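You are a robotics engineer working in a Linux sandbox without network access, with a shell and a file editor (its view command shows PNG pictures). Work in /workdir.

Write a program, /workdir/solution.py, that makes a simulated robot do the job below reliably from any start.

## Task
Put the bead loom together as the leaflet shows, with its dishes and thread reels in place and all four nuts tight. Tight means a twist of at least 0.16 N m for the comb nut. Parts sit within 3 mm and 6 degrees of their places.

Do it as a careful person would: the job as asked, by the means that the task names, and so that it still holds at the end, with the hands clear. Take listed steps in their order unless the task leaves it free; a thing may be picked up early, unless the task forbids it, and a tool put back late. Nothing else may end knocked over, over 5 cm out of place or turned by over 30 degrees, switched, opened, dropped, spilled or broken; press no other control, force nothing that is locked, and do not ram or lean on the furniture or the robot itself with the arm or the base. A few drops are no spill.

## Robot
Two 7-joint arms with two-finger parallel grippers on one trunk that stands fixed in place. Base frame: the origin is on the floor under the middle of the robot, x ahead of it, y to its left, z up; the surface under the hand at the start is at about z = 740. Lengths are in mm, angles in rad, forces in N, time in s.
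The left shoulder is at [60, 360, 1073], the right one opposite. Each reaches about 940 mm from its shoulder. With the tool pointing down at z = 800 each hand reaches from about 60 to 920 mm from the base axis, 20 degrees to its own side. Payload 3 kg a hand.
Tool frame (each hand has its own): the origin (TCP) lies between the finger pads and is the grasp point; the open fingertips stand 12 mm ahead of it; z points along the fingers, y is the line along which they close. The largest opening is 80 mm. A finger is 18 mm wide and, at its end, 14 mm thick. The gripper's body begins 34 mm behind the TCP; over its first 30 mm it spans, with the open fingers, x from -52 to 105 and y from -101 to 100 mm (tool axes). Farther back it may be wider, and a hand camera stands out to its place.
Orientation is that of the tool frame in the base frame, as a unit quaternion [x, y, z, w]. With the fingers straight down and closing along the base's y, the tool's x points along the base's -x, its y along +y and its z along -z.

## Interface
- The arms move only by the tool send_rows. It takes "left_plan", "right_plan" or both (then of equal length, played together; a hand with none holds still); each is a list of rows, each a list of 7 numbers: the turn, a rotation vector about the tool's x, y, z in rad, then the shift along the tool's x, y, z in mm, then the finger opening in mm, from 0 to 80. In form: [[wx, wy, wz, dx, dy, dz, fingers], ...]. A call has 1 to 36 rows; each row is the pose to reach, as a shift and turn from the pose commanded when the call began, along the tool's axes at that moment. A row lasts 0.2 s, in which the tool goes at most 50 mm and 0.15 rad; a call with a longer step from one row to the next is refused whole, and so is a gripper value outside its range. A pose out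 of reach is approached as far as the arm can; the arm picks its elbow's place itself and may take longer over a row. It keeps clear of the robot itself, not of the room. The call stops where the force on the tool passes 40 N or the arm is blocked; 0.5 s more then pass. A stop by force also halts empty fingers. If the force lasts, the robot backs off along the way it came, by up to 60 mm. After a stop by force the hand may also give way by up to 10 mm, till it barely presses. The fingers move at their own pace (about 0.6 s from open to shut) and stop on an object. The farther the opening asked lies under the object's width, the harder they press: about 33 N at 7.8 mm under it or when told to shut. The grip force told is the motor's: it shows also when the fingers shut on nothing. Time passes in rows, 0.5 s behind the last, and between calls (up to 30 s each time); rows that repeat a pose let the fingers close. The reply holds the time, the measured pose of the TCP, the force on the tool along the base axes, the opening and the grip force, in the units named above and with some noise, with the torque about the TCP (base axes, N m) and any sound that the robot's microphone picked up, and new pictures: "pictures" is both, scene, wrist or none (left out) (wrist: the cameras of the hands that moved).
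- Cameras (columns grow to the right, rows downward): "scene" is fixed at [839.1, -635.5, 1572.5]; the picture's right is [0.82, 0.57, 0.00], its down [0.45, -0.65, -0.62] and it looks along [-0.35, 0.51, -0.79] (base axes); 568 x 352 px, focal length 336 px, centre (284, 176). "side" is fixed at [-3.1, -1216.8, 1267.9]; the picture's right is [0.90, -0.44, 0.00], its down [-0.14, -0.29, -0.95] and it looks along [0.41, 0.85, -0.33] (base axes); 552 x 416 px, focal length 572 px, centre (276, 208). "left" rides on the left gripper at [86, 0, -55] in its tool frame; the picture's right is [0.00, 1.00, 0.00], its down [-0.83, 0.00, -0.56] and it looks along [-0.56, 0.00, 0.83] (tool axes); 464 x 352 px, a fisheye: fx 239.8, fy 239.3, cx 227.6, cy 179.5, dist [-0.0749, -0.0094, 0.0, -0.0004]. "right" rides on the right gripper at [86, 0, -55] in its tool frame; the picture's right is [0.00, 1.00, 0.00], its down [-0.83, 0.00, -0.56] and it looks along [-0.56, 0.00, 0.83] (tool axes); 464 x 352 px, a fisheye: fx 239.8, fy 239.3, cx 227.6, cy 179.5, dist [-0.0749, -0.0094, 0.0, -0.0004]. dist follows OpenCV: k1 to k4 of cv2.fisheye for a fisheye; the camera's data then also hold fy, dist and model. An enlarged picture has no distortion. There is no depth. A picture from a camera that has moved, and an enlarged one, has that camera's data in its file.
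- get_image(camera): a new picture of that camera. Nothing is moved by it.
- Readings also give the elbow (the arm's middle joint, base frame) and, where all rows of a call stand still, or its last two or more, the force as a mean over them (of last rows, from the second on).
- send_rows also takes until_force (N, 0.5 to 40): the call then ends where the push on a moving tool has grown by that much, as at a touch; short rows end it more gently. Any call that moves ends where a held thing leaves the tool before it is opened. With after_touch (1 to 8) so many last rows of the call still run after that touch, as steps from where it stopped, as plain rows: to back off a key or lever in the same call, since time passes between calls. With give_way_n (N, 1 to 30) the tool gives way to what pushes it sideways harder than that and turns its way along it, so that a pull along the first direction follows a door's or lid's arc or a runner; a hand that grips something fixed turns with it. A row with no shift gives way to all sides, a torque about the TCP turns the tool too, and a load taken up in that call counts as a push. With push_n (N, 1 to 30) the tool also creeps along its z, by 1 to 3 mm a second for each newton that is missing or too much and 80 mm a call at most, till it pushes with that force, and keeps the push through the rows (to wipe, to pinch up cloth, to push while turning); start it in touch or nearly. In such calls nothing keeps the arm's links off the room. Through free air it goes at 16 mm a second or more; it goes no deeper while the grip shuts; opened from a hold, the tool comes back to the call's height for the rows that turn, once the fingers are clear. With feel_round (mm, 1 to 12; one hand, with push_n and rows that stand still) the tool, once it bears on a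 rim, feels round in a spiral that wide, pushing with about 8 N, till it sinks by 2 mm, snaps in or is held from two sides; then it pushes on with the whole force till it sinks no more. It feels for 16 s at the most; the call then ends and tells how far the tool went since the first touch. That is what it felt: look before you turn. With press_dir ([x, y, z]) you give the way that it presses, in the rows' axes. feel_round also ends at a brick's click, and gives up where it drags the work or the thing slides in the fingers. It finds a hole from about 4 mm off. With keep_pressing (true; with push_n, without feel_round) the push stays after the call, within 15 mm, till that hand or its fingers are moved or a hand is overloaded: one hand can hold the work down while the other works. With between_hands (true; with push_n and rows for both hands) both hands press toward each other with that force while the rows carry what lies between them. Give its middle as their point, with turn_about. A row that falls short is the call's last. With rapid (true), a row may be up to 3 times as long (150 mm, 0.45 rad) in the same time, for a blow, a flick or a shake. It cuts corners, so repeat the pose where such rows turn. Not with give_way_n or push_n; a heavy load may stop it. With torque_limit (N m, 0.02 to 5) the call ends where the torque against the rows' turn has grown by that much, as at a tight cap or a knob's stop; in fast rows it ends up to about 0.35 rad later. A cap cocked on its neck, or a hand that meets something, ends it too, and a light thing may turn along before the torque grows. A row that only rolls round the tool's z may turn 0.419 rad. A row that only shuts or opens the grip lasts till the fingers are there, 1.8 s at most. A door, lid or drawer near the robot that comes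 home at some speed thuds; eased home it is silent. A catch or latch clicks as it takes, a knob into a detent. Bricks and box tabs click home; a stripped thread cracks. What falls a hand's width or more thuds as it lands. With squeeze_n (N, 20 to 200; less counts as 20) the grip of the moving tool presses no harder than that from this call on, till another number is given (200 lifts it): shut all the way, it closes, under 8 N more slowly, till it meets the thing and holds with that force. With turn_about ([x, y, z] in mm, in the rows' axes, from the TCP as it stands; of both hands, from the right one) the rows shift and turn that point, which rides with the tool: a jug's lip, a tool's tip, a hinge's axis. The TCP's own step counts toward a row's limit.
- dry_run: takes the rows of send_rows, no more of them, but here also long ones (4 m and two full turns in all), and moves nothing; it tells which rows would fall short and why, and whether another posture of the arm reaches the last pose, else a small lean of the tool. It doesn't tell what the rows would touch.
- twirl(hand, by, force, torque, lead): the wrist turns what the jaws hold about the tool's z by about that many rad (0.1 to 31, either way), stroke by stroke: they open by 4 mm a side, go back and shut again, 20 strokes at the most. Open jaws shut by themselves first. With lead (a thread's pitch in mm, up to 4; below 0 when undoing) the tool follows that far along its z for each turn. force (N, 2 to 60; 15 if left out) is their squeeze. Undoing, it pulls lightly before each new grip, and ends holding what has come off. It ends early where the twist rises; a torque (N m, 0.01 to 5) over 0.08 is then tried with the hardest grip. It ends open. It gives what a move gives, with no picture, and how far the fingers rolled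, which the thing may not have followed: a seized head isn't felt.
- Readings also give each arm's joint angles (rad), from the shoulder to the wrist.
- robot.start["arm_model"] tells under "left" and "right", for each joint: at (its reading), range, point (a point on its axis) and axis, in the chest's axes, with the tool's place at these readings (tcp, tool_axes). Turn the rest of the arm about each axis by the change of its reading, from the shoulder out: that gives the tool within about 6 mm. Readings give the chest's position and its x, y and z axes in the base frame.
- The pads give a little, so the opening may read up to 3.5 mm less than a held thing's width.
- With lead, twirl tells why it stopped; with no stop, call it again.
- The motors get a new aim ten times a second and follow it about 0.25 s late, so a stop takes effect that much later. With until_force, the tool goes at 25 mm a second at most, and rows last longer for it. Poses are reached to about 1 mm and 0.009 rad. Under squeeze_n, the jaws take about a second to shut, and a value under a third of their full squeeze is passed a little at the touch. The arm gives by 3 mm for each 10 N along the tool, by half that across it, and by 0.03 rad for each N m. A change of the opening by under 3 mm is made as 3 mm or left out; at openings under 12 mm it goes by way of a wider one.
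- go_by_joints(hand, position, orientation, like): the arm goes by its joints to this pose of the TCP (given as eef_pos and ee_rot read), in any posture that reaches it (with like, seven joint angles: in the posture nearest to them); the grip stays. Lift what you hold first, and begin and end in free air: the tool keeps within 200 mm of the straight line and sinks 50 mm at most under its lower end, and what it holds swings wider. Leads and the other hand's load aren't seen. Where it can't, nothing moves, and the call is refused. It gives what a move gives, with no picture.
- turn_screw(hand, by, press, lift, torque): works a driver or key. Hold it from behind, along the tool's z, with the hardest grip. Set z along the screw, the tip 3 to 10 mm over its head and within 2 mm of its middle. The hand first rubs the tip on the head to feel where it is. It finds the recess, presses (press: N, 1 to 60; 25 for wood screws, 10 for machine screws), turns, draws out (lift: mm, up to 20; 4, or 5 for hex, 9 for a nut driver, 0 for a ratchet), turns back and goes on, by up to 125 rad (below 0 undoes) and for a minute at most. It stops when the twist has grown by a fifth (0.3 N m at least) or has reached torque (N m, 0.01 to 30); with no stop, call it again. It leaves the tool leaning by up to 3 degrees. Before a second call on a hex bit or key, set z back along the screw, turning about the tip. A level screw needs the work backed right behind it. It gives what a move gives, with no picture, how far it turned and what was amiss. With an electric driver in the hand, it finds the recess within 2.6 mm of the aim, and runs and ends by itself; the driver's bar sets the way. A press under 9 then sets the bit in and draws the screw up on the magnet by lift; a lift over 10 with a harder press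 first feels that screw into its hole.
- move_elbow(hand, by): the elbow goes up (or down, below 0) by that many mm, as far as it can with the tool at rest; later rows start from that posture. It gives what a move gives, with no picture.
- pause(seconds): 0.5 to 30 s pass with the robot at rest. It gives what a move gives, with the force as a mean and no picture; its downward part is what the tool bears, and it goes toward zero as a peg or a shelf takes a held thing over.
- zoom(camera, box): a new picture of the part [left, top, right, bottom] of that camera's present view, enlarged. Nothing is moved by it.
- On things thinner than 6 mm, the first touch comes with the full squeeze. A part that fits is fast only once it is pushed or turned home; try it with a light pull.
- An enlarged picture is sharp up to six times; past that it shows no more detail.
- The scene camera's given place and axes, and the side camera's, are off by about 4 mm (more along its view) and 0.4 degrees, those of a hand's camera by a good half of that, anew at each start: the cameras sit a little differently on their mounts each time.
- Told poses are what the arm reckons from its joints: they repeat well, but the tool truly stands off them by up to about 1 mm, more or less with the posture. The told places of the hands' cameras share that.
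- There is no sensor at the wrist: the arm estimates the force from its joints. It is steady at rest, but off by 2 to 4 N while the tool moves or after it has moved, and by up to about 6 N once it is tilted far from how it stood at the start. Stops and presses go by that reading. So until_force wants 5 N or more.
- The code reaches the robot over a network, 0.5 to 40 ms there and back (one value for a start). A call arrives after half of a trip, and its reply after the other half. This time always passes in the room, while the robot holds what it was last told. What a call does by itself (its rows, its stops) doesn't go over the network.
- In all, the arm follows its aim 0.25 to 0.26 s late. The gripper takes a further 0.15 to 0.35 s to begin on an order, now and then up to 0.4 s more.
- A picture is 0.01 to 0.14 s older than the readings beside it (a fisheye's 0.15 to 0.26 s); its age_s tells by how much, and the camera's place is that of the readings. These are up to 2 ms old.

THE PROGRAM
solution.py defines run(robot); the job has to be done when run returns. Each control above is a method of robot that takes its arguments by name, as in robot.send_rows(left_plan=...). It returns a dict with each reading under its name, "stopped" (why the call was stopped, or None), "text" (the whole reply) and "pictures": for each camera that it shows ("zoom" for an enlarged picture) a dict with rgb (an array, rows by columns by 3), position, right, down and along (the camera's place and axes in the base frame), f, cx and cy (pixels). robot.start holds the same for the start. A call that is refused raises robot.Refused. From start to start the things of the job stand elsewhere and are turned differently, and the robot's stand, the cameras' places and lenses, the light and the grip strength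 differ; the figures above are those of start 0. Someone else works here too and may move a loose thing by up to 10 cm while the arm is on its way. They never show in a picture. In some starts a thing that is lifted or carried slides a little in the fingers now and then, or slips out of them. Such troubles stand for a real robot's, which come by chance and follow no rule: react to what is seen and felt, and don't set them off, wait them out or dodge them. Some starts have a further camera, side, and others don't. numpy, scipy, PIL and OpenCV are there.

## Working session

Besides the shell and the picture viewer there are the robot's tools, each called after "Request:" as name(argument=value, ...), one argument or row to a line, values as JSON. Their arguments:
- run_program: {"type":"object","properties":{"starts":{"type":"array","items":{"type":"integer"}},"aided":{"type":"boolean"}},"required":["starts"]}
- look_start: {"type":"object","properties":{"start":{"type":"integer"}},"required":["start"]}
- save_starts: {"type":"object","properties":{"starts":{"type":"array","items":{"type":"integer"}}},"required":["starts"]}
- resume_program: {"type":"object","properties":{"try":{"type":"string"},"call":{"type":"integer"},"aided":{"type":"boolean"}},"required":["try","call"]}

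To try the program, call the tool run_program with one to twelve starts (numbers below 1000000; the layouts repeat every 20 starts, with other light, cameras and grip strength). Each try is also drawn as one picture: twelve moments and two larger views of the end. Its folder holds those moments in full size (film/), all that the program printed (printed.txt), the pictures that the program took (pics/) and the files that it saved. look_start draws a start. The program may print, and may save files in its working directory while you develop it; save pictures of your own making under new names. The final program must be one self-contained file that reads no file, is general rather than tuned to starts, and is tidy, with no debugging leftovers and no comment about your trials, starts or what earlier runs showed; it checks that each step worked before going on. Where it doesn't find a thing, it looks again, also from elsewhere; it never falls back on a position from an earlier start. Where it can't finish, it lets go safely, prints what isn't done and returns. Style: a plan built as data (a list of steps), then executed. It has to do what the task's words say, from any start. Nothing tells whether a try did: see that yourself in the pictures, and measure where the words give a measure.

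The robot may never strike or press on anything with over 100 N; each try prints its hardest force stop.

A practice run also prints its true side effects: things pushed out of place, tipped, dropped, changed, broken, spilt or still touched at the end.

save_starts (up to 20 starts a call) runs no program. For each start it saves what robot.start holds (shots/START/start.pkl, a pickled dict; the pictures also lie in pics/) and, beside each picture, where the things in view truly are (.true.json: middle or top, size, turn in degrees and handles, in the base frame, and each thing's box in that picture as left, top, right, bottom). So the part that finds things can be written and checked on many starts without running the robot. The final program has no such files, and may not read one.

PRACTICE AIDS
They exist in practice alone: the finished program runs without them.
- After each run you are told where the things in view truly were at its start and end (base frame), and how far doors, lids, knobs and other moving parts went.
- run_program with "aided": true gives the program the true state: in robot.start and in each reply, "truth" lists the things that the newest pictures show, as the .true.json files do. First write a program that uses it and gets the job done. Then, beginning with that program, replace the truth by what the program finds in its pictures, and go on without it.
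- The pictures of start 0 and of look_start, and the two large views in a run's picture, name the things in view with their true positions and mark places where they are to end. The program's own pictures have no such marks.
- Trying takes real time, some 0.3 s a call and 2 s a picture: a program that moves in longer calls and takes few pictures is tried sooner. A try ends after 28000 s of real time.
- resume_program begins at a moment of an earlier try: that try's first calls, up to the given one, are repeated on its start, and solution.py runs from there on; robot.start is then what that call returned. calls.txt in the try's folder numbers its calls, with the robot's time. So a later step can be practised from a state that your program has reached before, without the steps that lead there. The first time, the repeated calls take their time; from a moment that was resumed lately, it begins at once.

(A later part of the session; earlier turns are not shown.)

```bash
cd /workdir/dev; cat src/30_vision* src/35_find*
```

```text
# -------------------------------------------------------------------- vision

def camera_pose(picture):
    axes = np.array([picture["right"], picture["down"], picture["along"]], float).T
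    return pose(picture["position"], Rotation.from_matrix(axes).as_matrix())


class View:
    """A picture, its camera's pose, and the (shape, pose) pairs that stand in its way."""

    def __init__(self, picture, camera=None, blockers=()):
        self.rgb, self.blockers = picture["rgb"], list(blockers)
        self.camera = camera_pose(picture) if camera is None else camera
        self.focal, self.centre = picture["f"], np.array([picture["cx"], picture["cy"]]) - 0.5
        self.fisheye = picture["dist"] if picture.get("model") == "fisheye" else None
        self.size = np.array(self.rgb.shape[1::-1])
        self.blurred = {}

    @property
    def eye(self):
        return self.camera[:3, 3]

    def pixels(self, local):
        if self.fisheye is None:
            return self.centre + self.focal * local[..., :2] / np.maximum(local[..., 2:], 1)
        off_axis = np.arctan2(norm(local[..., :2], axis=-1, keepdims=True), local[..., 2:])
        bent = off_axis * np.polyval([*self.fisheye[::-1], 1], np.minimum(off_axis, 1.3) ** 2)
        return self.centre + self.focal * bent * unit(local[..., :2])

    def project(self, points):
        return self.pixels(apply(invert(self.camera), points))

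    def inside(self, pixels):
        return ((pixels > 3) & (pixels < self.size - 4)).all(-1)

    def blocked(self, points, others=()):
        hidden = np.zeros(len(points), bool)
        for shape, frame in [*self.blockers, *others]:
            back = invert(frame)
            hidden |= shape.hides(apply(back, points), apply(back, self.eye))
        return hidden

    def smooth(self, level):
        """The picture blurred by 0.8 * 2 ** level pixels, on a scale that shade changes little."""
        if level not in self.blurred:
            blurred = cv2.GaussianBlur(self.rgb.astype(np.float32), (0, 0), 0.8 * 2 ** level)
            self.blurred[level] = 100 * np.log(blurred + 40)
        return self.blurred[level]

    def colours(self, points, image=None):
        pixels = self.project(points).astype(np.float32)
        return cv2.remap(self.rgb if image is None else image, pixels[..., 0], pixels[..., 1], cv2.INTER_LINEAR)

    def outline(self, shape, frame, others=()):
        """The shape's edges that this view shows when the shape is at `frame`."""
        points, tangents = shape.outline(apply(invert(frame), self.eye))
        world = apply(frame, points)
        seen = self.inside(self.project(world))
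        seen[seen] = ~self.blocked(world[seen], others)
        return points[seen], tangents[seen]

    def find_edges(self, local, tangents, reach):
        """Look across each expected edge (camera frame), up to `reach` mm, for the true one.

        Returns its pixels, its normals, the pixels per mm and how clear each edge is (0 to 1).
        """
        pixels = self.pixels(local)
        along = unit(self.pixels(local + 0.1 * tangents) - pixels)
        across = along[:, ::-1] * [-1, 1]
        scale = self.focal / local[:, 2]
        step = max(0.5, reach * scale.mean() / 14)
        level = int(np.clip(np.log2(step) + 0.7, 0, 3))
        offsets = np.arange(-16, 17) * step
        profile = 0
        for sideways in np.array([-2, -1, 0, 1, 2]) * 2 ** level:
            at = (pixels[:, None] + across[:, None] * offsets[:, None] + along[:, None] * sideways).astype(np.float32)
            profile += cv2.remap(self.smooth(level), at[..., 0], at[..., 1], cv2.INTER_LINEAR,
                                 borderMode=cv2.BORDER_REPLICATE) / 5
        slope = norm(profile[:, 2:] - profile[:, :-2], axis=2) * 2 ** level / (2 * step)
        peaks = slope[:, 1:-1] * (slope[:, 1:-1] >= np.maximum(slope[:, 2:], slope[:, :-2]))
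        nearness = np.exp(-0.5 * (offsets[2:-2] / (0.6 * max(reach * scale.mean(), 2.5))) ** 2)
        chosen = np.argmax(np.sqrt(np.minimum(peaks, 25)) * nearness, axis=1)
        before, top, after = (slope[np.arange(len(chosen)), chosen + i] for i in range(3))
        between = (after - before) / np.maximum(4 * top - 2 * (before + after), 1e-6)
        offset = offsets[chosen + 2] + step * np.clip(between, -0.5, 0.5)
        clarity = np.clip((peaks[np.arange(len(chosen)), chosen] - 1.2) / 2.8, 0, 1)
        return pixels + across * offset[:, None], across, scale, clarity

    def sharp_edges(self):
        """For each pixel on a sharp edge: its ray, scaled to fall by 1, and its doubled heading as a complex number."""
        gx, gy = (cv2.Sobel(self.smooth(0), cv2.CV_32F, i, 1 - i, scale=1.25) for i in (1, 0))
        v, u = np.nonzero(cv2.Canny(gx.astype(np.int16), gy.astype(np.int16), 40, 80, L2gradient=True))
        rays = np.c_[(np.c_[u, v] - self.centre) / self.focal, np.ones(len(u))] @ self.camera[:3, :3].T
        heading = ((gx[v, u] + 1j * gy[v, u]) ** 2).sum(1)
        return rays / np.maximum(-rays[:, 2:], 0.1), heading / (np.abs(heading) + 1e-6)

    def edge_maps(self, scale, cell):
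        """For each of 8 directions, how clear an edge of it lies near each cell of `cell` mm."""
        level = int(np.clip(np.log2(cell * scale / 2.5) + 0.5, 0, 3))
        gx, gy = (cv2.Sobel(self.smooth(level), cv2.CV_32F, i, 1 - i, scale=2 ** level / 8) for i in (1, 0))
        xx, yy, xy = (gx * gx).sum(2), (gy * gy).sum(2), (gx * gy).sum(2)
        clarity = np.clip((np.sqrt(xx + yy) - 1.2) / 6, 0, 1) ** 0.7
        heading = 0.5 * np.arctan2(2 * xy, xx - yy)
        wide = cv2.getStructuringElement(cv2.MORPH_ELLIPSE, (2 * int(0.7 * cell * scale) + 1,) * 2)
        maps = []
        for a in np.arange(8) * np.pi / 8:
            response = cv2.dilate((clarity * np.cos(heading - a) ** 12).astype(np.float32), wide)
            maps.append(cv2.GaussianBlur(response, (0, 0), 0.5 * cell * scale))
        return np.array(maps)


def adjust(sightings, values, spread, reaches):
    """Least-squares fit of parameters to the edges in pictures.

    A sighting is (view, shape, frame, others, placing); placing(parameters) is the shape's pose in the
    camera's frame, and frame is roughly its pose in the room, for telling what is hidden.  `spread`
    says how far each parameter is likely to be from zero.  Returns the parameters and, for each
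    sighting, how well each of its edge points is borne out (0 to 1).
    """
    values, trust = np.array(values, float), 1 / np.asarray(spread, float) ** 2
    outlines = [view.outline(shape, frame, others) for view, shape, frame, others, _ in sightings]
    used = [(s[0], s[4], *o) for s, o in zip(sightings, outlines) if len(o[0])]
    if not used:
        return values, [np.empty(0) for _ in sightings]

    def find(reach):
        frames = [placing(values) for _, placing, _, _ in used]
        return [view.find_edges(apply(frame, points), tangents @ frame[:3, :3].T, reach)
                for (view, _, points, tangents), frame in zip(used, frames)]

    def misses(trial, found):
        return np.concatenate([((view.pixels(apply(placing(trial), points)) - at) * across).sum(1) / scale
                               for (view, placing, points, _), (at, across, scale, _) in zip(used, found)])

    for reach in reaches:
        found = find(reach)
        grain = np.maximum(0.2, 0.7 / np.concatenate([f[2] for f in found]))
        clarity = np.concatenate([f[3] for f in found])
        miss = misses(values, found)
        slopes = np.stack([(misses(values + 1e-4 * e, found) - miss) / 1e-4 for e in np.eye(len(values))], axis=1)
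        change = np.zeros(len(values))
        for width in (0.8, 0.5, 0.3, 0.3):
            weight = clarity / (1 + ((miss + slopes @ change) / np.maximum(width * reach, grain)) ** 2) ** 2
            weight = weight / (2 * np.maximum(grain, 0.15 * reach)) ** 2
            change = -np.linalg.solve(slopes.T @ (slopes * weight[:, None]) + np.diag(trust),
                                      slopes.T @ (weight * miss) + trust * values)
        values += change
    found = find(0.8)
    grain = np.maximum(0.35, 0.9 / np.concatenate([f[2] for f in found]))
    support = np.concatenate([f[3] for f in found]) * np.exp(-0.5 * (misses(values, found) / grain) ** 2)
    return values, np.split(support, np.cumsum([len(o[0]) for o in outlines])[:-1])


@dataclass
class Fit:
    frame: np.ndarray
    support: np.ndarray

    @property
    def share(self):
        """The share of the expected edges that is really there."""
        return self.support.sum() / (len(self.support) + 6)

    @property
    def evidence(self):
        return (self.support - 0.4).sum() / np.sqrt(len(self.support) + 20)


def refine(shape, frame, views, others=(), spread=(5, 5, 5, 0.2, 0.2, 0.2), reaches=(2.5, 1.5, 1, 0.6),
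           axes=np.eye(3), riders=()):
    """Fit the shape's pose to the views.

    `spread` is the likely error along and about `axes`; `riders` are (shape, pose in its frame) pairs
    of things that are fixed to it.
    """
    def moved(change):
        return nudged(frame, np.r_[axes @ change[:3], axes @ change[3:]])

    change = np.zeros(6)
    for some in filter(None, (reaches[:-2], reaches[-2:])):
        sightings = [(view, piece, moved(change) @ at, others, lambda c, back=invert(view.camera), at=at: back @ moved(c) @ at)
                     for view in views for piece, at in [(shape, np.eye(4)), *riders]]
        change, support = adjust(sightings, change, spread, some)
    return Fit(moved(change), np.concatenate(support))


def best(fits):
    return max(fits, key=lambda fit: fit.evidence)


def search(shape, views, others, frames, shifts, keep=5, cell=1.2):
    """The most promising poses among `frames`, each moved by each of `shifts`."""
    middle = np.mean([frame[:3, 3] for frame in frames], axis=0)
    setups = []
    for view in views:
        maps = view.edge_maps(view.focal / apply(invert(view.camera), middle)[2], cell)
        moves = (view.project(middle + shifts) - view.project(middle)).round().astype(int)
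        pad = np.abs(moves).max() + 1
        maps = np.pad(maps, ((0, 0), (pad, pad), (pad, pad)), constant_values=0.3)
        setups.append((view, maps, pad, moves[:, 1] * maps.shape[2] + moves[:, 0]))
    ranked = []
    for frame in frames:
        total, count = np.zeros(len(shifts)), 20
        for view, maps, pad, moves in setups:
            points, tangents = view.outline(shape, frame, others)
            pixels = view.project(apply(frame, points))
            along = view.project(apply(frame, points + 0.1 * tangents)) - pixels
            heading = (np.arctan2(along[:, 0], -along[:, 1]) * 8 / np.pi).round().astype(int) % 8
            u, v = (pixels.round().astype(int) + pad).T
            cells = (heading * maps.shape[1] + v) * maps.shape[2] + u
            total += maps.ravel()[cells[:, None] + moves].sum(0) - 0.35 * len(cells)
            count += len(cells)
        ranked.append((total.max() / np.sqrt(count), shifted(frame, shifts[total.argmax()])))
    ranked.sort(key=lambda entry: -entry[0])
    return [frame for _, frame in ranked[:keep]]

def tints(rgb):
    """Masks of the colours that matter here, for an array of pixels."""
    r, g, b = np.moveaxis(rgb.astype(np.float32) + 6, -1, 0)
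    return {"blue": (b > 1.3 * r) & (b > 1.05 * g),
            "wood": (r > 1.22 * b) & (r > 1.05 * g) & (r < 1.5 * g) & (b > 0.55 * g),
            "yellow": (g > 1.8 * b) & (r > 0.95 * g) & (r < 1.55 * g),
            "green": (g > 1.35 * r) & (g > 1.2 * b)}


def find_tray(views, cell=4.0):
    """The tray's pose to about a centimetre, from its blue mat and wooden board, and how well they match."""
    xs, ys = np.arange(-100, 1300, cell), np.arange(-900, 900, cell)
    shown = {}
    for tint, height in (("blue", MAT), ("wood", BOARD_TOP)):
        points = grid(xs, ys, [TABLE_Z + height]).reshape(len(xs), len(ys), 3)
        seen = sum(view.inside(view.project(points)) for view in views)
        shown[tint] = (sum(tints(view.colours(points))[tint] for view in views) / np.maximum(seen, 1)).astype(np.float32)
    reach = span(460, cell)
    found = (-np.inf, None)
    for yaw in span(0.6, 0.02):
        x, y, _ = (grid(reach, reach, [0]) @ turn(Z * yaw)).T.reshape(3, len(reach), len(reach))
        off_mat = np.maximum(np.abs(x - np.mean(TRAY_X)) - np.ptp(TRAY_X) / 2, np.abs(y) - TRAY_Y[1])
        off_board = np.maximum(np.abs(x) - 62, np.abs(y) - 160)
        regions = {"blue": ((off_mat < 0) & (off_board > 0), (off_mat > 0) & (off_mat < 40) | (off_board < 0)),
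                   "wood": (off_board < 0, (off_board > 0) & (off_board < 20))}
        match = sum(cv2.matchTemplate(shown[tint], (on / on.sum() - off / off.sum()).astype(np.float32), cv2.TM_CCORR)
                    for tint, (on, off) in regions.items()) / 2
        i, j = np.unravel_index(match.argmax(), match.shape)
        if match[i, j] > found[0]:
            found = match[i, j], pose((xs[i] + reach[-1], ys[j] + reach[-1], TABLE_Z), turn(Z * yaw))
    return found[::-1]



def squared(kind, frame):
    """The same pose with a round part's y axis level, or along the base's y if it stands upright."""
    if not kind.round:
        return frame
    y = unit(np.cross(Z, frame[:3, 2]) + 0.005 * Y)
    x = unit(np.cross(y, frame[:3, 2]))
    return pose(frame[:3, 3], np.c_[x, np.cross(frame[:3, 2], x), frame[:3, 2]])


def levelled(kind, fit, views, others):
    """The fit with the part lying squarely on one of its rests, if the pictures agree with that."""
    frame = squared(kind, fit.frame)
    up = max(kind.rests @ frame[:3, :3].T, key=lambda axis: axis[2])
    if angle(up, Z) < rad(12):
        frame = pose(frame[:3, 3], swing(up, Z) @ frame[:3, :3])
        level = refine(kind.shape, frame, views, others, (2, 2, 2, 0.001, 0.001, 0.05), (1.5, 1, 0.6))
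        if level.evidence > fit.evidence - 0.4:
            fit = level
    return Fit(squared(kind, fit.frame), fit.support)


def could_lie(shape, frame, relief):
    """Whether a part could lie like this: borne by something, and not sunk into it."""
    points = apply(frame, shape.skin)
    return (points[:, 2] < relief.under(points, 2) + 4).any() and (points[:, 2] < relief.under(points) - 4).mean() < 0.4


def fit_near(kind, views, others, spot, floors):
    """The best pose of such a part, however it lies, near the spot and on ground between the two `floors`."""
    def likeliest(fits):
        return max(fits, key=lambda fit: fit.evidence + 10 * could_lie(shape, fit.frame, relief))

    shape, cell, relief = kind.shape, max(2.4, kind.shape.radius / 15), Relief(others)
    frames = [pose((*spot[:2], floors[0] - (shape.corners @ axes[2]).min()), axes) for axes in kind.attitudes]
    rough = grid(span(9 * cell, cell), span(9 * cell, cell), np.arange(0, floors[1] - floors[0] + 4.1, 4))
    fits = [refine(shape, frame, views, others, reaches=(2 * cell, 3, 2, 1.5, 1, 0.6))
            for frame in search(shape, views, others, frames, rough, 4, cell)]
    frames = [pose(likeliest(fits).frame[:3, 3], axes) for axes in kind.attitudes]
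    fine = grid(span(2 * cell, cell / 2), span(2 * cell, cell / 2), span(4, 2))
    fits += [refine(shape, frame, views, others) for frame in search(shape, views, others, frames, fine, 4, cell / 2)]
    fit = levelled(kind, likeliest(fits), views, others)
    return Fit(fit.frame, fit.support * could_lie(shape, fit.frame, relief))


def thread_tint(frame, views):
    """The colour of the thread on the reel at `frame`."""
    wound = apply(frame, np.vstack([ring(13.1, z) for z in span(10, 2)]))
    shown = [tints(view.colours(wound[None])[0][~view.blocked(wound, [(REEL, frame)])]) for view in views]
    return max(("yellow", "green"), key=lambda tint: sum(masks[tint].sum() for masks in shown))


def identify(kinds, views, others, spot, floors):
    """The kind of part that the views show near the spot and its fit, or None."""
    fits = {shape: fit_near(kind, views, others, spot, floors) for shape, kind in {k.shape: k for k in kinds}.items()}
    fit = best(fits.values())
    for kind in kinds:
        if fits[kind.shape] is fit and (not kind.tint or kind.tint == thread_tint(fit.frame, views)):
            return kind, fit
    return None, Fit(fit.frame, np.empty(0))
```

```bash
cd /workdir/dev; cat src/40_arm* src/50_room*
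```

```text
# ---------------------------------------------------------------------- arms

HOME_JOINTS = np.array([0.1, -0.35, 0, 1.9, 0, np.pi - 1.55, 0.1])  # elbow up, hand high and out of the other's way


class Setback(Exception):
    """A step went wrong in a way that another attempt may mend."""


@dataclass
class Load:
    """A part in the fingers: its pose in the tool frame, the opening it was gripped at and where it came from."""

    kind: Kind
    frame: np.ndarray
    width: float
    origin: np.ndarray
    jams: int = 0


class Arm:
    """One arm: its readings, its moves, its camera and a model of its joints."""

    def __init__(self, robot, name):
        self.robot, self.name, self.side = robot, name, 1 if name == "left" else -1
        model = robot.start["arm_model"][name]
        chest = pose(robot.start["chest position"], np.array(robot.start["chest axes"]).T)
        self.pivots, self.axes = apply(chest, model["point"]), unit(np.array(model["axis"]) @ chest[:3, :3].T)
        self.rest_tool = chest @ pose(model["tcp"], Rotation.from_matrix(np.array(model["tool_axes"]).T).as_matrix())
        self.rest_joints, self.limits = np.array(model["at"]), np.array(model["range"])
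        self.lens = robot.start["pictures"][name]
        self.mount = CAMERA
        self.read(robot.start)
        self.aim, self.grip = self.tool, 80.0  # what was last commanded
        self.load = None  # what the fingers hold
        self.parked = False

    def read(self, reply):
        name = self.name
        self.tool = pose(reply[name + "_eef_pos"], Rotation.from_quat(reply[name + "_ee_rot"]).as_matrix())
        self.joints, self.force = np.array(reply[name + "_joint angles"]), np.array(reply[name + "_force"])
        self.opening = reply[name + "_gripper_width"]
        return reply

    # ---- kinematics

    def forward(self, joints):
        """The tool's pose, the joints' pivots and their axes."""
        moved, pivots, axes = np.eye(4), [], []
        for pivot, axis, change in zip(self.pivots, self.axes, joints - self.rest_joints):
            pivots.append(apply(moved, pivot))
            axes.append(moved[:3, :3] @ axis)
            spin = turn(axis * change)
            moved = moved @ pose(pivot - spin @ pivot, spin)
        return moved @ self.rest_tool, np.array(pivots), np.array(axes)

    def follow(self, joints, goal):
        """The joints nearest to `joints` that reach `goal` with room to spare, or None."""
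        for _ in range(8):
            tool, pivots, axes = self.forward(joints)
            error = np.r_[(goal[:3, 3] - tool[:3, 3]) / 400, turn_vector(goal[:3, :3] @ tool[:3, :3].T)]
            if norm(error) < 0.004:
                spare = np.minimum(joints - self.limits[:, 0], self.limits[:, 1] - joints)
                return joints if spare.min() > 0.1 and joints[3] > 0.62 else None
            slopes = np.vstack([np.cross(axes, tool[:3, 3] - pivots).T / 400, axes.T])
            joints = joints + slopes.T @ np.linalg.solve(slopes @ slopes.T + 1e-3 * np.eye(6), error)
        return None

    def strain(self, tools):
        """A cost for each of many tool poses that grows towards the ends of the arm's reach and the wrist's turn."""
        away = tools[..., :3, 3] - WRIST * tools[..., :3, 2] - self.pivots[0]
        twist = np.arctan2(-tools[..., 0, 1], tools[..., 1, 1]) - np.arctan2(away[..., 1], away[..., 0])
        twist = np.arccos(np.cos(twist + self.side * np.pi / 4)) / 2.7
        stretch = np.abs(norm(away, axis=-1) - 550) / 240
        return np.where((stretch < 1) & (twist < 1), 0.5 * stretch ** 4 + 0.4 * twist ** 4 + 0.05 * twist, np.inf)

    def link_skin(self, joints):
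        """Points round the wrist and the forearm."""
        tool, pivots, _ = self.forward(joints)
        middles = np.array([apply(tool, -WRIST * Z), *np.linspace(pivots[5], pivots[3], 6)])
        return (middles[:, None] + LINK_SKIN).reshape(-1, 3)

    def heading(self, frame):
        """The tool's lean (a turn vector) and its turn about the vertical, within the wrist's range."""
        lean = swing(-Z, frame[:3, 2])
        flat = lean.T @ frame[:3, :3] @ DOWN
        away = frame[:3, 3] - self.pivots[0]
        middle = np.arctan2(away[1], away[0]) - self.side * np.pi / 4
        return turn_vector(lean), middle + (np.arctan2(flat[1, 0], flat[0, 0]) - middle + np.pi) % (2 * np.pi) - np.pi

    def line(self, start, goal, step, turn_step=0.13):
        """Poses on the straight way from start to goal; the wrist turns the way its stops allow."""
        (lean0, yaw0), (lean1, yaw1) = self.heading(start), self.heading(goal)
        if norm(turn_vector(invert(start) @ goal)) < 0.2:
            yaw1 = yaw0 + (yaw1 - yaw0 + np.pi) % (2 * np.pi) - np.pi
        way = goal[:3, 3] - start[:3, 3]
        count = max(1, int(np.ceil(max(norm(way) / step, (norm(lean1 - lean0) + abs(yaw1 - yaw0)) / turn_step))))
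        return [pose(start[:3, 3] + way * t, turn(lean0 + (lean1 - lean0) * t) @ turn(Z * (yaw0 + (yaw1 - yaw0) * t)) @ DOWN)
                for t in np.arange(1, count + 1) / count]

    # ---- moves

    def plan(self, frames, grips):
        """Rows for these poses; their turn vectors run on smoothly past half a turn."""
        rows, last = [], np.zeros(3)
        for frame, grip in zip(frames, grips):
            step = invert(self.aim) @ frame
            short = turn_vector(step)
            last = min(short, short - 2 * np.pi * unit(short), key=lambda vector: norm(vector - last))
            rows.append([*map(float, last), *map(float, step[:3, 3]), float(grip)])
        return {self.name + "_plan": rows}

    def reaches(self, corners):
        """Whether the robot itself finds the way through these poses in reach."""
        frames = [f for a, b in zip([self.aim] + corners, corners) for f in self.line(a, b, 400, 0.8)]
        return "fall short" not in self.robot.dry_run(**self.plan(frames, [self.grip] * len(frames)))["text"]

    def send(self, frames, grips=None, **options):
        """Play poses as rows.  Returns why the arm stopped early, or None."""
        grips = grips or [self.grip] * len(frames)
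        for first in range(0, len(frames), 36):
            some = frames[first:first + 36]
            reply = self.read(self.robot.send_rows(**self.plan(some, grips[first:]), **options))
            self.grip = grips[first + len(some) - 1]
            astray = norm(self.tool[:3, 3] - some[-1][:3, 3]) > 2.5 or norm(turn_vector(invert(self.tool) @ some[-1])) > 0.02
            self.aim = self.tool if reply["stopped"] or astray else some[-1]
            if reply["stopped"]:
                return reply["stopped"]
            if first + 36 < len(frames) and norm(self.tool[:3, 3] - some[-1][:3, 3]) > 10:
                return "it fell short"
        return None

    def tour(self, corners, opening=None):
        """Go up, across and down through free air; the fingers take their opening on the way across."""
        frames, grips = [], []
        for leg, (a, b) in enumerate(zip([self.aim] + corners, corners)):
            if leg == 1 and opening is not None:
                self.grip = float(opening)
            if leg == 1 or not np.allclose(a, b):
                rows = self.line(a, b, 45 if leg == 1 else 30) + [b]
                frames, grips = frames + rows, grips + [self.grip] * len(rows)
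        self.arrive(self.send(frames + frames[-1:], grips + grips[-1:]), corners[-1])

    def move(self, goal, step=20):
        """A short straight move through free air."""
        self.arrive(self.send(self.line(self.aim, goal, step) + [goal]), goal)

    def arrive(self, stopped, goal):
        if stopped or norm(self.tool[:3, 3] - goal[:3, 3]) > 10:
            raise Setback(f"the {self.name} arm did not get where it should: {stopped}")

    def trim(self, goal):
        """Work off the error that the joints' friction leaves."""
        for _ in range(4):
            error = np.r_[goal[:3, 3] - self.tool[:3, 3], turn_vector(goal[:3, :3] @ self.tool[:3, :3].T)]
            if norm(error[:2]) < 0.35 and abs(error[2]) < 0.7 and norm(error[3:]) < 0.006:
                break
            self.move(nudged(self.aim, 0.7 * error))

    def feel(self, goal, force, step=1.5):
        """Go slowly towards the goal.  Returns whether something pushed back on the way."""
        return self.send(self.line(self.aim, goal, step) + [goal], until_force=force) is not None

    def lift_elbow(self):
        """Bring the elbow back up if the moves so far have swung it out to one side."""
        shoulder, elbow, wrist = self.forward(self.joints)[1][[0, 3, 5]]
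        if abs((elbow - shoulder) @ unit(np.cross(wrist - shoulder, Z))) > 60:
            self.read(self.robot.move_elbow(hand=self.name, by=250))

    def go_home(self):
        """From high in free air, go by the joints into the posture of rest."""
        home = self.forward(HOME_JOINTS)[0]
        reply = self.read(self.robot.go_by_joints(
            hand=self.name, position=home[:3, 3].tolist(), like=HOME_JOINTS.tolist(),
            orientation=Rotation.from_matrix(home[:3, :3]).as_quat().tolist()))
        self.aim = self.tool
        self.arrive(reply["stopped"], home)

    def set_grip(self, opening):
        self.grip = float(np.clip(opening, 0, 80))
        self.send([self.aim])

    def wait(self, seconds):
        self.read(self.robot.pause(seconds=seconds))

    def holds(self):
        """Whether the fingers are still shut on their load."""
        return self.load is not None and self.opening > self.load.width - 5

    # ---- camera

    def hand(self):
        """The palm and the fingers as (shape, pose) pairs."""
        return [(PALM, self.tool)] + [(FINGER, self.tool @ frame) for frame in finger_frames(self.opening)]

    def look(self, points):
        """An enlarged picture that takes in these points."""
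        self.wait(0.5)
        whole = View(self.lens, self.tool @ self.mount)
        pixels = whole.project(points)
        low = np.clip(pixels.min(0), 0, whole.size - 40).astype(int)
        high = np.clip(pixels.max(0), low + 40, whole.size).astype(int)
        picture = self.robot.zoom(camera=self.name, box=[*map(int, low), *map(int, high)])["pictures"]["zoom"]
        self.tool = pose(self.tool[:3, 3], camera_pose(picture)[:3, :3] @ CAMERA[:3, :3].T)
        held = [(self.load.kind.shape, self.tool @ self.load.frame)] if self.load else []
        view = View(picture, self.tool @ self.mount, self.hand() + held)
        view.tool, view.opening = self.tool, self.opening
        return view

# ---------------------------------------------------------------------- room

class Relief:
    """The height of all that stands on the table, for telling what a hand would meet."""

    CELL, ORIGIN, SIZE = 2.0, np.array([-300, -1000]), np.array([850, 1000])

    def __init__(self, things):
        self.height, self.widened = np.full(self.SIZE, TABLE_Z, np.float32), {}
        for shape, frame in things:
            for solid, faces in zip(shape.solids, shape.faces):
                cells = self.cells(apply(frame, solid))
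                window = tuple(slice(low, high + 1) for low, high in zip(cells.min(0), cells.max(0)))
                places = np.moveaxis(np.mgrid[window], 0, -1) * self.CELL + self.ORIGIN
                normals = faces[:, :3] @ frame[:3, :3].T
                level = np.abs(normals[:, 2]) < 0.05
                room = normals @ frame[:3, 3] - faces[:, 3] - places @ normals[:, :2].T
                room[..., level] += 0.7 - normals[level, 2] * apply(frame, solid)[:, 2].mean()
                bounds = room[..., ~level] / normals[~level, 2]
                top, bottom = bounds[..., normals[~level, 2] > 0].min(-1), bounds[..., normals[~level, 2] < 0].max(-1)
                within = (room[..., level] > 0).all(-1) & (top > bottom)
                self.height[window] = np.maximum(self.height[window], np.where(within, top, 0))

    def cells(self, points):
        return np.clip(((points[..., :2] - self.ORIGIN) / self.CELL).round().astype(int), 0, self.SIZE - 1)

    def under(self, points, margin=0):
        """The greatest height within `margin`, sideways, of each point; for a margin below zero, the least."""
        if margin not in self.widened:
            disc = cv2.getStructuringElement(cv2.MORPH_ELLIPSE, (2 * int(abs(margin) / self.CELL) + 1,) * 2)
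            self.widened[margin] = (cv2.dilate if margin > 0 else cv2.erode)(self.height, disc)
        cells = self.cells(points)
        return self.widened[margin][cells[..., 0], cells[..., 1]]

    def gap(self, frames, points, margin):
        """For each frame, how far the points that it carries stay above things."""
        placed = points @ frames[:, :3, :3].transpose(0, 2, 1) + frames[:, None, :3, 3]
        return (placed[..., 2] - self.under(placed, margin)).min(1)

    def spare(self, tools, opening, margin, load=None):
        """For each tool pose, the height that the hand and its load have to spare; below zero they do not fit."""
        points = [apply(frame, FINGER.skin) for frame in finger_frames(opening)]
        if load:
            points.append(apply(load.frame, load.kind.shape.skin))
        return np.minimum(self.gap(tools, np.vstack(points), margin) - 1, self.gap(tools, HAND_SKIN, margin + 2) - 3)

    def hides(self, points, eyes, margin=0):
        """Which points have something between them and the eyes (one eye, or one for each point)."""
        rays = eyes - points
        rays = rays / np.maximum(rays[..., 2:], 1)
        hidden = np.zeros(rays.shape[:-1], bool)
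        for height in np.r_[2:40:4, 40:130:8]:
            samples = points + height * rays
            hidden |= samples[..., 2] < self.under(samples, margin)
        return hidden


class Room:
    """What is known of the workplace: the arms, the tray, the board, the leaflet and the parts not in a hand."""

    def __init__(self, robot):
        self.robot, self.arms = robot, [Arm(robot, name) for name in ("left", "right")]
        self.tray = self.board = self.leaflet = None
        self.parts = []
        self.failed = []  # tool poses at which something went wrong, each with the cost of trying it again

    def bounds(self):
        return [(SURROUNDINGS, self.tray)] + [(BACKDROP, self.tray)] * (self.leaflet is None)

    def fixtures(self):
        return [(TRAY, self.tray), (BOARD, self.board)] + [(LEAFLET, self.leaflet)] * (self.leaflet is not None)

    def things(self, without=None, near=None):
        """(shape, pose) pairs of what stands on the table, or of what stands near a place."""
        things = self.fixtures() + [(part.kind.shape, part.frame) for part in self.parts if part is not without]
        return [(shape, frame) for shape, frame in things if near is None or norm(frame[:3, 3] - near) < shape.radius + 110]

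    def relief(self, without=None):
        return Relief(self.bounds() + self.things(without))

    def ground(self):
        """The relief of the bare tray and board."""
        return Relief(self.fixtures()[:2])

    def move_board(self, frame):
        """Take this as the board's pose; what is built on it goes along."""
        for part in self.parts:
            if part.seated:
                part.frame = frame @ invert(self.board) @ part.frame
        self.board = frame

    def arms_for(self, place):
        """The arms, the better placed one first."""
        return sorted(self.arms, key=lambda arm: arm.strain(pose(place, DOWN)) + norm(arm.pivots[0] - place) / 1000)


# -------------------------------------------------------------------- travel

def raised(frame, level):
    return shifted(frame, Z * max(0, level - frame[2, 3]))


def cramped(arm, relief, joints):
    """Whether the wrist or the forearm comes too near to something in this posture."""
    points = arm.link_skin(joints)
    return (points[:, 2] < relief.under(points, 14)).any()


def route(arm, relief, start, joints, goal, opening, load):
    """The lowest safe way up, across and down: its corners and the joints at its end, or None."""
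    for level in np.arange(min(start[2, 3], goal[2, 3]), TABLE_Z + 500, 12):
        corners = [start, raised(start, level), raised(goal, level), goal]
        across = np.array(corners[1:2] + arm.line(*corners[1:3], 14, 0.12))
        if relief.spare(across, opening, 10, load).min() > 8:
            break
    else:
        return None
    for frame in (f for a, b in zip(corners, corners[1:]) for f in arm.line(a, b, 60, 0.25)):
        joints = arm.follow(joints, frame)
        if joints is None or cramped(arm, relief, joints):
            return None
    return corners[1:], joints


def travel(room, arm, goal, relief, opening=None):
    """Take the hand to `goal`, clear of everything.  Returns False, with nothing moved, if there is no way."""
    opening = arm.opening if opening is None else opening
    for other in room.arms:
        if other is not arm and not other.parked:
            park(room, other)
    arm.lift_elbow()
    if cramped(arm, relief, arm.joints):
        park(room, arm)
    way = route(arm, relief, arm.aim, arm.joints, goal, opening, arm.load)
    if not way or not arm.reaches(way[0]):
        return False
    arm.parked = False
    arm.tour(way[0], None if arm.load else opening)
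    return True


def park(room, arm):
    """Take the hand up high, by a way that keeps the elbow off the wall, and from there home."""
    relief, high = room.relief(), TABLE_Z + 420
    arm.lift_elbow()
    stops = [pose((520, y * arm.side, high), DOWN) for y in (300, 200, 100, 0)]
    ways = (route(arm, relief, arm.aim, arm.joints, stop, arm.opening, arm.load) for stop in stops)
    way = next((way for way in ways if way and arm.reaches(way[0])), None)
    arm.tour(way[0] if way else [raised(arm.aim, high - 60)])
    arm.go_home()
    arm.parked = True


def vantage(point, yaw, slant, distance):
    """The upright tool pose whose camera sees `point` from this far, `slant` off the vertical."""
    axes = turn(Z * yaw)
    eye = point + distance * axes @ [-np.sin(slant), 0, np.cos(slant)]
    return pose(eye - axes @ DOWN @ CAMERA[:3, 3], axes @ DOWN)


def around(place, reach):
    """Points that span a flattened ball round the place."""
    return place + reach * np.vstack([ring(1, 0, corners=8), [0.6 * Z, -0.6 * Z]])


def go_and_look(room, arm, points, yaw, slant, distance, opening=80):
    """A picture of the points from the free and open viewpoint that is nearest to the one asked for."""
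    relief, middle = room.relief(), (points.min(0) + points.max(0)) / 2
    options = grid(span(np.pi, np.pi / 6)[1:], [0, 0.25, 0.5], [0, 30, 70, 120, 190])
    tools = np.array([vantage(middle, yaw + a, slant + (0.2 - slant) * b, distance + c) for a, b, c in options])
    opening = arm.opening if arm.load else opening
    eyes = (tools @ CAMERA)[:, None, :3, 3]
    lifted = np.c_[points[:, :2], np.maximum(points[:, 2], relief.under(points))]
    cost = np.abs(options) @ [0.3, 2 * slant, 0.012] + 4 * relief.hides(lifted, eyes).mean(1)
    cost[(relief.spare(tools, opening, 10, arm.load) < 8) | np.isinf(arm.strain(tools))] = np.inf
    for i in np.argsort(cost)[:min(25, np.isfinite(cost).sum())]:
        if travel(room, arm, tools[i], relief, opening):
            return arm.look(points)
    raise Setback(f"the {arm.name} camera finds no viewpoint")
```

```bash
cd /workdir/dev; cat src/60_survey* src/70_choose*
```

```text
# ------------------------------------------------------------ looking around

CLEAR_FIT = 0.6  # the share of a part's edges that must be seen to believe in it
TILES = [(x, y * s) for s in SIDES for x, y in ((-125, 125), (-125, 375), (100, 375), (100, 125))]


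def place_tray(room):
    """Find the tray in the fixed cameras' and the hands' pictures."""
    pictures = room.robot.start["pictures"]
    for arm in room.arms + [None]:
        frame, match = find_tray([View(picture) for picture in pictures.values()])
        if match > 0.2:
            return frame
        if arm:
            arm.go_home()
            pictures = {name: room.robot.get_image(camera=name)["pictures"][name] for name in pictures}
    raise Setback("the tray is not to be seen")


def sight_board(room, arm):
    """The board's pose as seen from above; it may be some centimetres from where it was thought to be."""
    for yaw, reach, spin in ((0, 40, 0.12), (-arm.side, 100, 0.3)):
        view = go_and_look(room, arm, apply(room.board, box((-100, 100), (-200, 200), (BOARD_TOP,))), yaw, 0.3, 340)
        frames = [nudged(room.board, [x, y, 0, 0, 0, a]) for x, y, a in grid(span(reach, 20), span(reach, 20), span(spin, 0.015))]
        fit = best(refine(BOARD, frame, [view], room.things()[2:], (8, 8, 5, 0.005, 0.005, 0.05), (5, 4, 3, 2, 1))
                   for frame in search(BOARD, [view], (), frames, grid(span(10, 2), span(10, 2), [0]), 4, 2))
        if fit.share > 0.5:
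            return on_table(fit.frame)
    raise Setback("the board is not to be seen")


def on_table(frame):
    return pose((*frame[:2, 3], TABLE_Z), swing(frame[:3, 2], Z) @ frame[:3, :3])


def calibrate(room, arm):
    """Find how the camera really sits on the hand, from the board seen from all round and from the fingers.

    Returns the board's pose.
    """
    patch = apply(room.board, box((-66, 66), (5 * arm.side, 165 * arm.side), (BOARD_TOP,)))
    views = [go_and_look(room, arm, patch, -yaw * arm.side, slant, 190, 24)
             for yaw, slant in ((0, 0.2), (0, 0.7), (1.57, 0.5), (3, 0.3))]
    fingers = arm.look(apply(arm.tool, box((-14, 14), (-32, 32), (-12, 16))))
    values, spread = np.zeros(12), [3, 3, 3, 0.005, 0.005, 0.005, 8, 8, 1, 0.002, 0.002, 0.03]
    for reaches in ((8, 6, 4), (3, 2, 1.5), (1, 0.6, 0.6)):
        for view in views + [fingers]:
            view.camera = view.tool @ nudged(CAMERA, values[:6])
        sightings = [(view, BOARD, nudged(room.board, values[6:]), room.things(),
                      lambda v, tool=view.tool: invert(tool @ nudged(CAMERA, v[:6])) @ nudged(room.board, v[6:]))
                     for view in views]
        sightings += [(fingers, FINGER, fingers.tool @ at, (), lambda v, at=at: invert(nudged(CAMERA, v[:6])) @ at)
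                      for at in finger_frames(fingers.opening) if reaches[0] < 2]
        values, support = adjust(sightings, values, spread, reaches)
    if np.concatenate(support).mean() < CLEAR_FIT:
        raise Setback(f"the {arm.name} camera's pictures of the board do not agree")
    arm.mount = nudged(CAMERA, values[:6])
    return on_table(nudged(room.board, values[6:]))


def find_leaflet(room, views):
    """The leaflet's pose from pictures that show its lower edge, or None."""
    def fitted(frames):
        return best(refine(LEAFLET, frame, views, (), (10, 10, 1, 0.005, 0.005, 0.05), (5, 3, 2, 1)) for frame in frames)

    frames = [room.tray @ pose((x, y, 0), turn(Z * a)) for x, y, a in grid(140 + span(40, 20), span(80, 20), span(0.24, 0.03))]
    rough = fitted(search(LEAFLET, views, (), frames, grid(span(10, 2.5), span(10, 2.5), [0]), 6, 2.5))
    fit = fitted(shifted(rough.frame, by) for by in grid(span(8, 8), span(9, 9), [0]))
    return on_table(fit.frame) if fit.share > 0.45 else None


def likeliest_spot(room, views, ruled_out, cell=4):
    """Where the views show the most edges, of all headings, that no known thing accounts for; or None."""
    full, bare = room.relief(), room.ground()
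    bins = [room.tray[i, 3] + span(reach, cell) for i, reach in enumerate((320, 600))]
    disc = cv2.getStructuringElement(cv2.MORPH_ELLIPSE, (11, 11)).astype(np.float32)
    heights, heat = TABLE_Z + np.arange(270, -3, -2), 0
    for view in views:
        rays, heading = view.sharp_edges()
        path = view.eye + rays[:, None] * (view.eye[2] - heights)[:, None]
        hits = path[np.arange(len(rays)), np.argmax(path[..., 2] <= full.under(path, 4), axis=1)]
        odd = (full.under(hits, 4) < bare.under(hits, -8) + 2) & (apply(invert(room.tray), hits)[:, 0] > TABLE_FRONT + 3)
        for place, reach in ruled_out:
            odd &= norm(hits[:, :2] - place[:2], axis=1) > reach
        lengths = odd * norm(hits - view.eye, axis=1) / view.focal
        sums = (np.histogram2d(*(hits - 10 * rays)[:, :2].T, bins, weights=lengths * w)[0] for w in (1, heading.real, heading.imag))
        total, cosine, sine = (cv2.GaussianBlur(cv2.filter2D(s, -1, disc), (0, 0), 2) for s in sums)
        heat = np.maximum(heat, total - np.hypot(cosine, sine))
    i, j = np.unravel_index(heat.argmax(), heat.shape)
    return np.array([bins[0][i] + cell / 2, bins[1][j] + cell / 2, TABLE_Z]) if heat[i, j] > 12 else None


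def inspect(room, kinds, spot, aloft=False):
    """Look at the spot closely.  Returns the part of one of these kinds that lies there, or None.

    The part is sought on the ground or, with `aloft`, at about the spot's own height.
    """
    reach, ground = 20 + max(1.3 * kind.shape.radius for kind in kinds), room.ground()
    if aloft:
        floors = spot[2] - 20, spot[2] + 4
    else:
        floors = ground.under(spot, -24) - 4, min(ground.under(spot, 24), TABLE_Z + BOARD_TOP)
        spot = np.r_[spot[:2], ground.under(spot) + 12]
    for arm in room.arms_for(spot):
        try:
            views = [go_and_look(room, arm, around(spot, reach), 0, slant, 100 + reach) for slant in (0.15, 0.8)]
            kind, fit = identify(kinds, views, room.things(near=spot), spot, floors)
            if 0.5 < fit.share < 0.72:
                spot = fit.frame[:3, 3]
                views.append(go_and_look(room, arm, around(spot, reach - 15), -1.57 * arm.side, 0.7, 100 + reach))
                kind, fit = identify(kinds, views, room.things(near=spot), spot, floors)
            return Part(kind, fit.frame) if fit.share > CLEAR_FIT else None
        except Setback:
            continue
    return None


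def look_down(room, places, yaw):
    """A picture from high above each of these places, where an arm gets there."""
    views = []
    for place in places:
        for arm in room.arms_for(place):
            try:
                views.append(go_and_look(room, arm, place + box((-130, 130), (-130, 130), (0,)), yaw * arm.side, 0.25, 340))
                break
            except Setback:
                continue
    return views


def look_for(room, kinds, near=None):
    """Find a part of each of these kinds: at `near`, round about it, then all over the table from two sides."""
    wanted, tiles = list(kinds), [apply(room.tray, (x, y, 0)) for x, y in TILES]
    hollows = [(place, 30) for place in apply(room.board, RECESSES)]
    hollows += [(place, 20) for place in [*apply(room.board, MORTISES), *apply(room.tray, RACK_SLOTS)]]

    def try_spot(spot, aloft=False):
        part = inspect(room, wanted, spot, aloft)
        if part:
            room.parts.append(part)
            wanted.remove(part.kind)
        return part

    rounds = [(tiles, 0, hollows), (tiles, -1.57, hollows), (tiles, 0.6, [])]
    if near is not None and not (near[2] > TABLE_Z + BOARD_TOP + 28 and try_spot(near, True) or try_spot(near)):
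        rounds.insert(0, ([np.r_[near[:2], TABLE_Z]], 0, hollows))
    for places, yaw, ruled_out in rounds:
        if not wanted:
            break
        views, misses = look_down(room, places, yaw), []
        if room.leaflet is None:
            room.leaflet = find_leaflet(room, views)
        while wanted and len(misses) < 1 + len(places) // 2:
            spot = likeliest_spot(room, views, ruled_out + misses)
            if spot is None:
                break
            if not try_spot(spot):
                misses.append((spot, 25))

# ---------------------------------------------------------- choosing a grasp

HOVER = 50  # how far above a grasp the hand stops for a last look
PLAYS = (12, 8, 5)  # how much wider than a part the fingers open, by the room there is


def effort(room, relief, tools, width):
    """What each tool pose costs for leaning and for lack of room; infinite where the open hand does not fit."""
    lean, roll = np.arccos(np.clip(-tools[..., 2, 2], -1, 1)), np.abs(tools[..., 2, 1])
    cost = np.where((lean < 1) & (roll < 0.25), lean ** 2 + 4 * roll, np.inf)
    for margin, play, penalty in ((2, PLAYS[-1], np.inf), (4, PLAYS[1], 0.6), (8, PLAYS[0], 0.3), (14, PLAYS[0], 0.15)):
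        left = np.isfinite(cost)
        spare = relief.spare(tools[left], width + play, margin)
        cost[left] += np.where(spare < 0, penalty, np.clip(0.1 - 0.05 * spare, 0, 1))
    for failed, penalty in room.failed:
        cost[alike(tools, failed)] += penalty
    return cost


def opening_at(relief, tool, width):
    """How far the fingers can open round a part of this width."""
    return width + next((play for play in PLAYS if relief.spare(tool[None], width + play, 4)[0] > 0), PLAYS[-1])


def alike(tools, tool):
    """Which of the tool poses are much the same as this one."""
    turned_alike = (tools[..., :3, :3] * tool[:3, :3]).sum((-1, -2)) > 1 + 2 * np.cos(0.2)
    return turned_alike & (norm(tools[..., :3, 3] - tool[:3, 3], axis=-1) < 25)


def options(room, relief, frames, grips, width):
    """Tool poses for each grip (rows) on a part at each of `frames` (columns), and what they cost."""
    tools = frames[None] @ grips[:, None]
    return tools, effort(room, relief, tools, width)


def seat_options(room, kind, seat, relief, grips, width):
    return options(room, relief, room.board @ seat @ kind.twins, grips, width)


def rest_options(room, kind, rest, relief, grips, width):
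    """The options for setting a part down on the mat so that it comes to lie with its axis `rest` upwards."""
    closing, corners, frames, prices = grips[0, :3, 1], kind.shape.corners, [], []
    heights = corners @ rest - (corners @ rest).min()
    foot = np.ptp(corners[heights < 1] @ np.cross(closing, rest)) / 2
    steady = min(rad(25), 0.6 * np.arctan2(foot, heights.max() / 2))
    spots = free_spots(room, relief, kind)
    for tip in np.linspace(-steady, steady, 7) if abs(closing @ rest) < 0.2 else ():
        axes = swing(rest, Z) @ turn(closing * tip)
        for (spot, price), spin in itertools.product(spots, SPINS[::2]):
            frames.append(pose(spot - Z * (corners @ axes[2]).min(), spin[:3, :3] @ axes))
            prices.append(price + 8 * tip ** 2)
    tools, cost = options(room, relief, np.reshape(frames, (-1, 4, 4)), grips, width)
    return tools, cost + prices


def free_spots(room, relief, kind, count=3):
    """Level, empty places on the mat, the most central and roomy first, each with its cost."""
    spots = apply(room.tray, grid(np.arange(-170, 0, 10), span(330, 10), [MAT]))
    reach = 2 * int(kind.shape.radius / 2) + 16
    cost = norm(spots - apply(room.tray, (-135, 0, MAT)), axis=1) / 400
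    cost += sum(0.2 * (relief.under(spots, reach + more) > spots[:, 2] + 3) for more in (10, 30))
    cost[relief.under(spots, reach) - relief.under(spots, -reach) > 3] = np.inf
    chosen = []
    while len(chosen) < count and np.isfinite(cost.min()):
        chosen.append((spots[cost.argmin()], cost.min()))
        cost[norm(spots - chosen[-1][0], axis=1) < 60] = np.inf
    return chosen


def cheapest(arm, relief, price, ends, width):
    """The grip that costs least over all `ends` (each from options) and that the arm can get to at each.

    Returns the cost, the grip's number and the column chosen at each end; or None.
    """
    costs = [cost + arm.strain(tools) for tools, cost in ends]
    for _ in range(40):
        total = price + sum(cost.min(1, initial=np.inf) for cost in costs)
        if np.isinf(total.min(initial=np.inf)):
            break
        row = total.argmin()
        columns = [cost[row].argmin() for cost in costs]
        start, joints = arm.aim, arm.joints
        for (tools, _), cost, column in zip(ends, costs, columns):
            way = route(arm, relief, start, joints, tools[row, column], width + PLAYS[0], None)
            if not way:
                cost[alike(tools, tools[row, column])] = np.inf
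                break
            start, joints = tools[row, column], way[1]
        else:
            return total[row], row, columns
    return None


@dataclass
class Grasp:
    """A way to take a part: by which arm, which twin of the part's pose, and the tool's pose in that frame."""

    cost: float
    arm: Arm
    part: Part
    twin: np.ndarray
    grip: np.ndarray
    width: float


def choose_grasp(room, parts, goal_options):
    """The best grasp of any of the parts that also serves at a goal; goal_options gives the options there."""
    found = []
    for part in parts:
        kind, relief = part.kind, room.relief(without=part)
        for grips in kind.grips:
            tools, cost = options(room, relief, part.frame @ kind.twins, grips.frames, grips.width)
            rows = np.isfinite(cost).any(1)
            if not rows.any():
                continue
            ends = [(tools[rows], cost[rows]), goal_options(relief, grips.frames[rows], grips.width)]
            for arm in room.arms:
                choice = cheapest(arm, relief, grips.costs[rows], ends, grips.width)
                if choice:
                    total, row, (column, end) = choice
                    total += norm(ends[1][0][row, end, :3, 3] - part.frame[:3, 3]) / 500
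                    found.append(Grasp(total, arm, part, kind.twins[column], grips.frames[rows][row], grips.width))
    return min(found, key=lambda grasp: grasp.cost, default=None)


def choose_goal(arm, relief, goal_options, grip, width):
    """The best tool pose among the goal's options for a part that is held by this grip, and its cost; or None."""
    tools, cost = goal_options(relief, grip[None], width)
    choice = cheapest(arm, relief, np.zeros(1), [(tools, cost)], width)
    return choice and (tools[0, choice[2][0]], choice[0])
```

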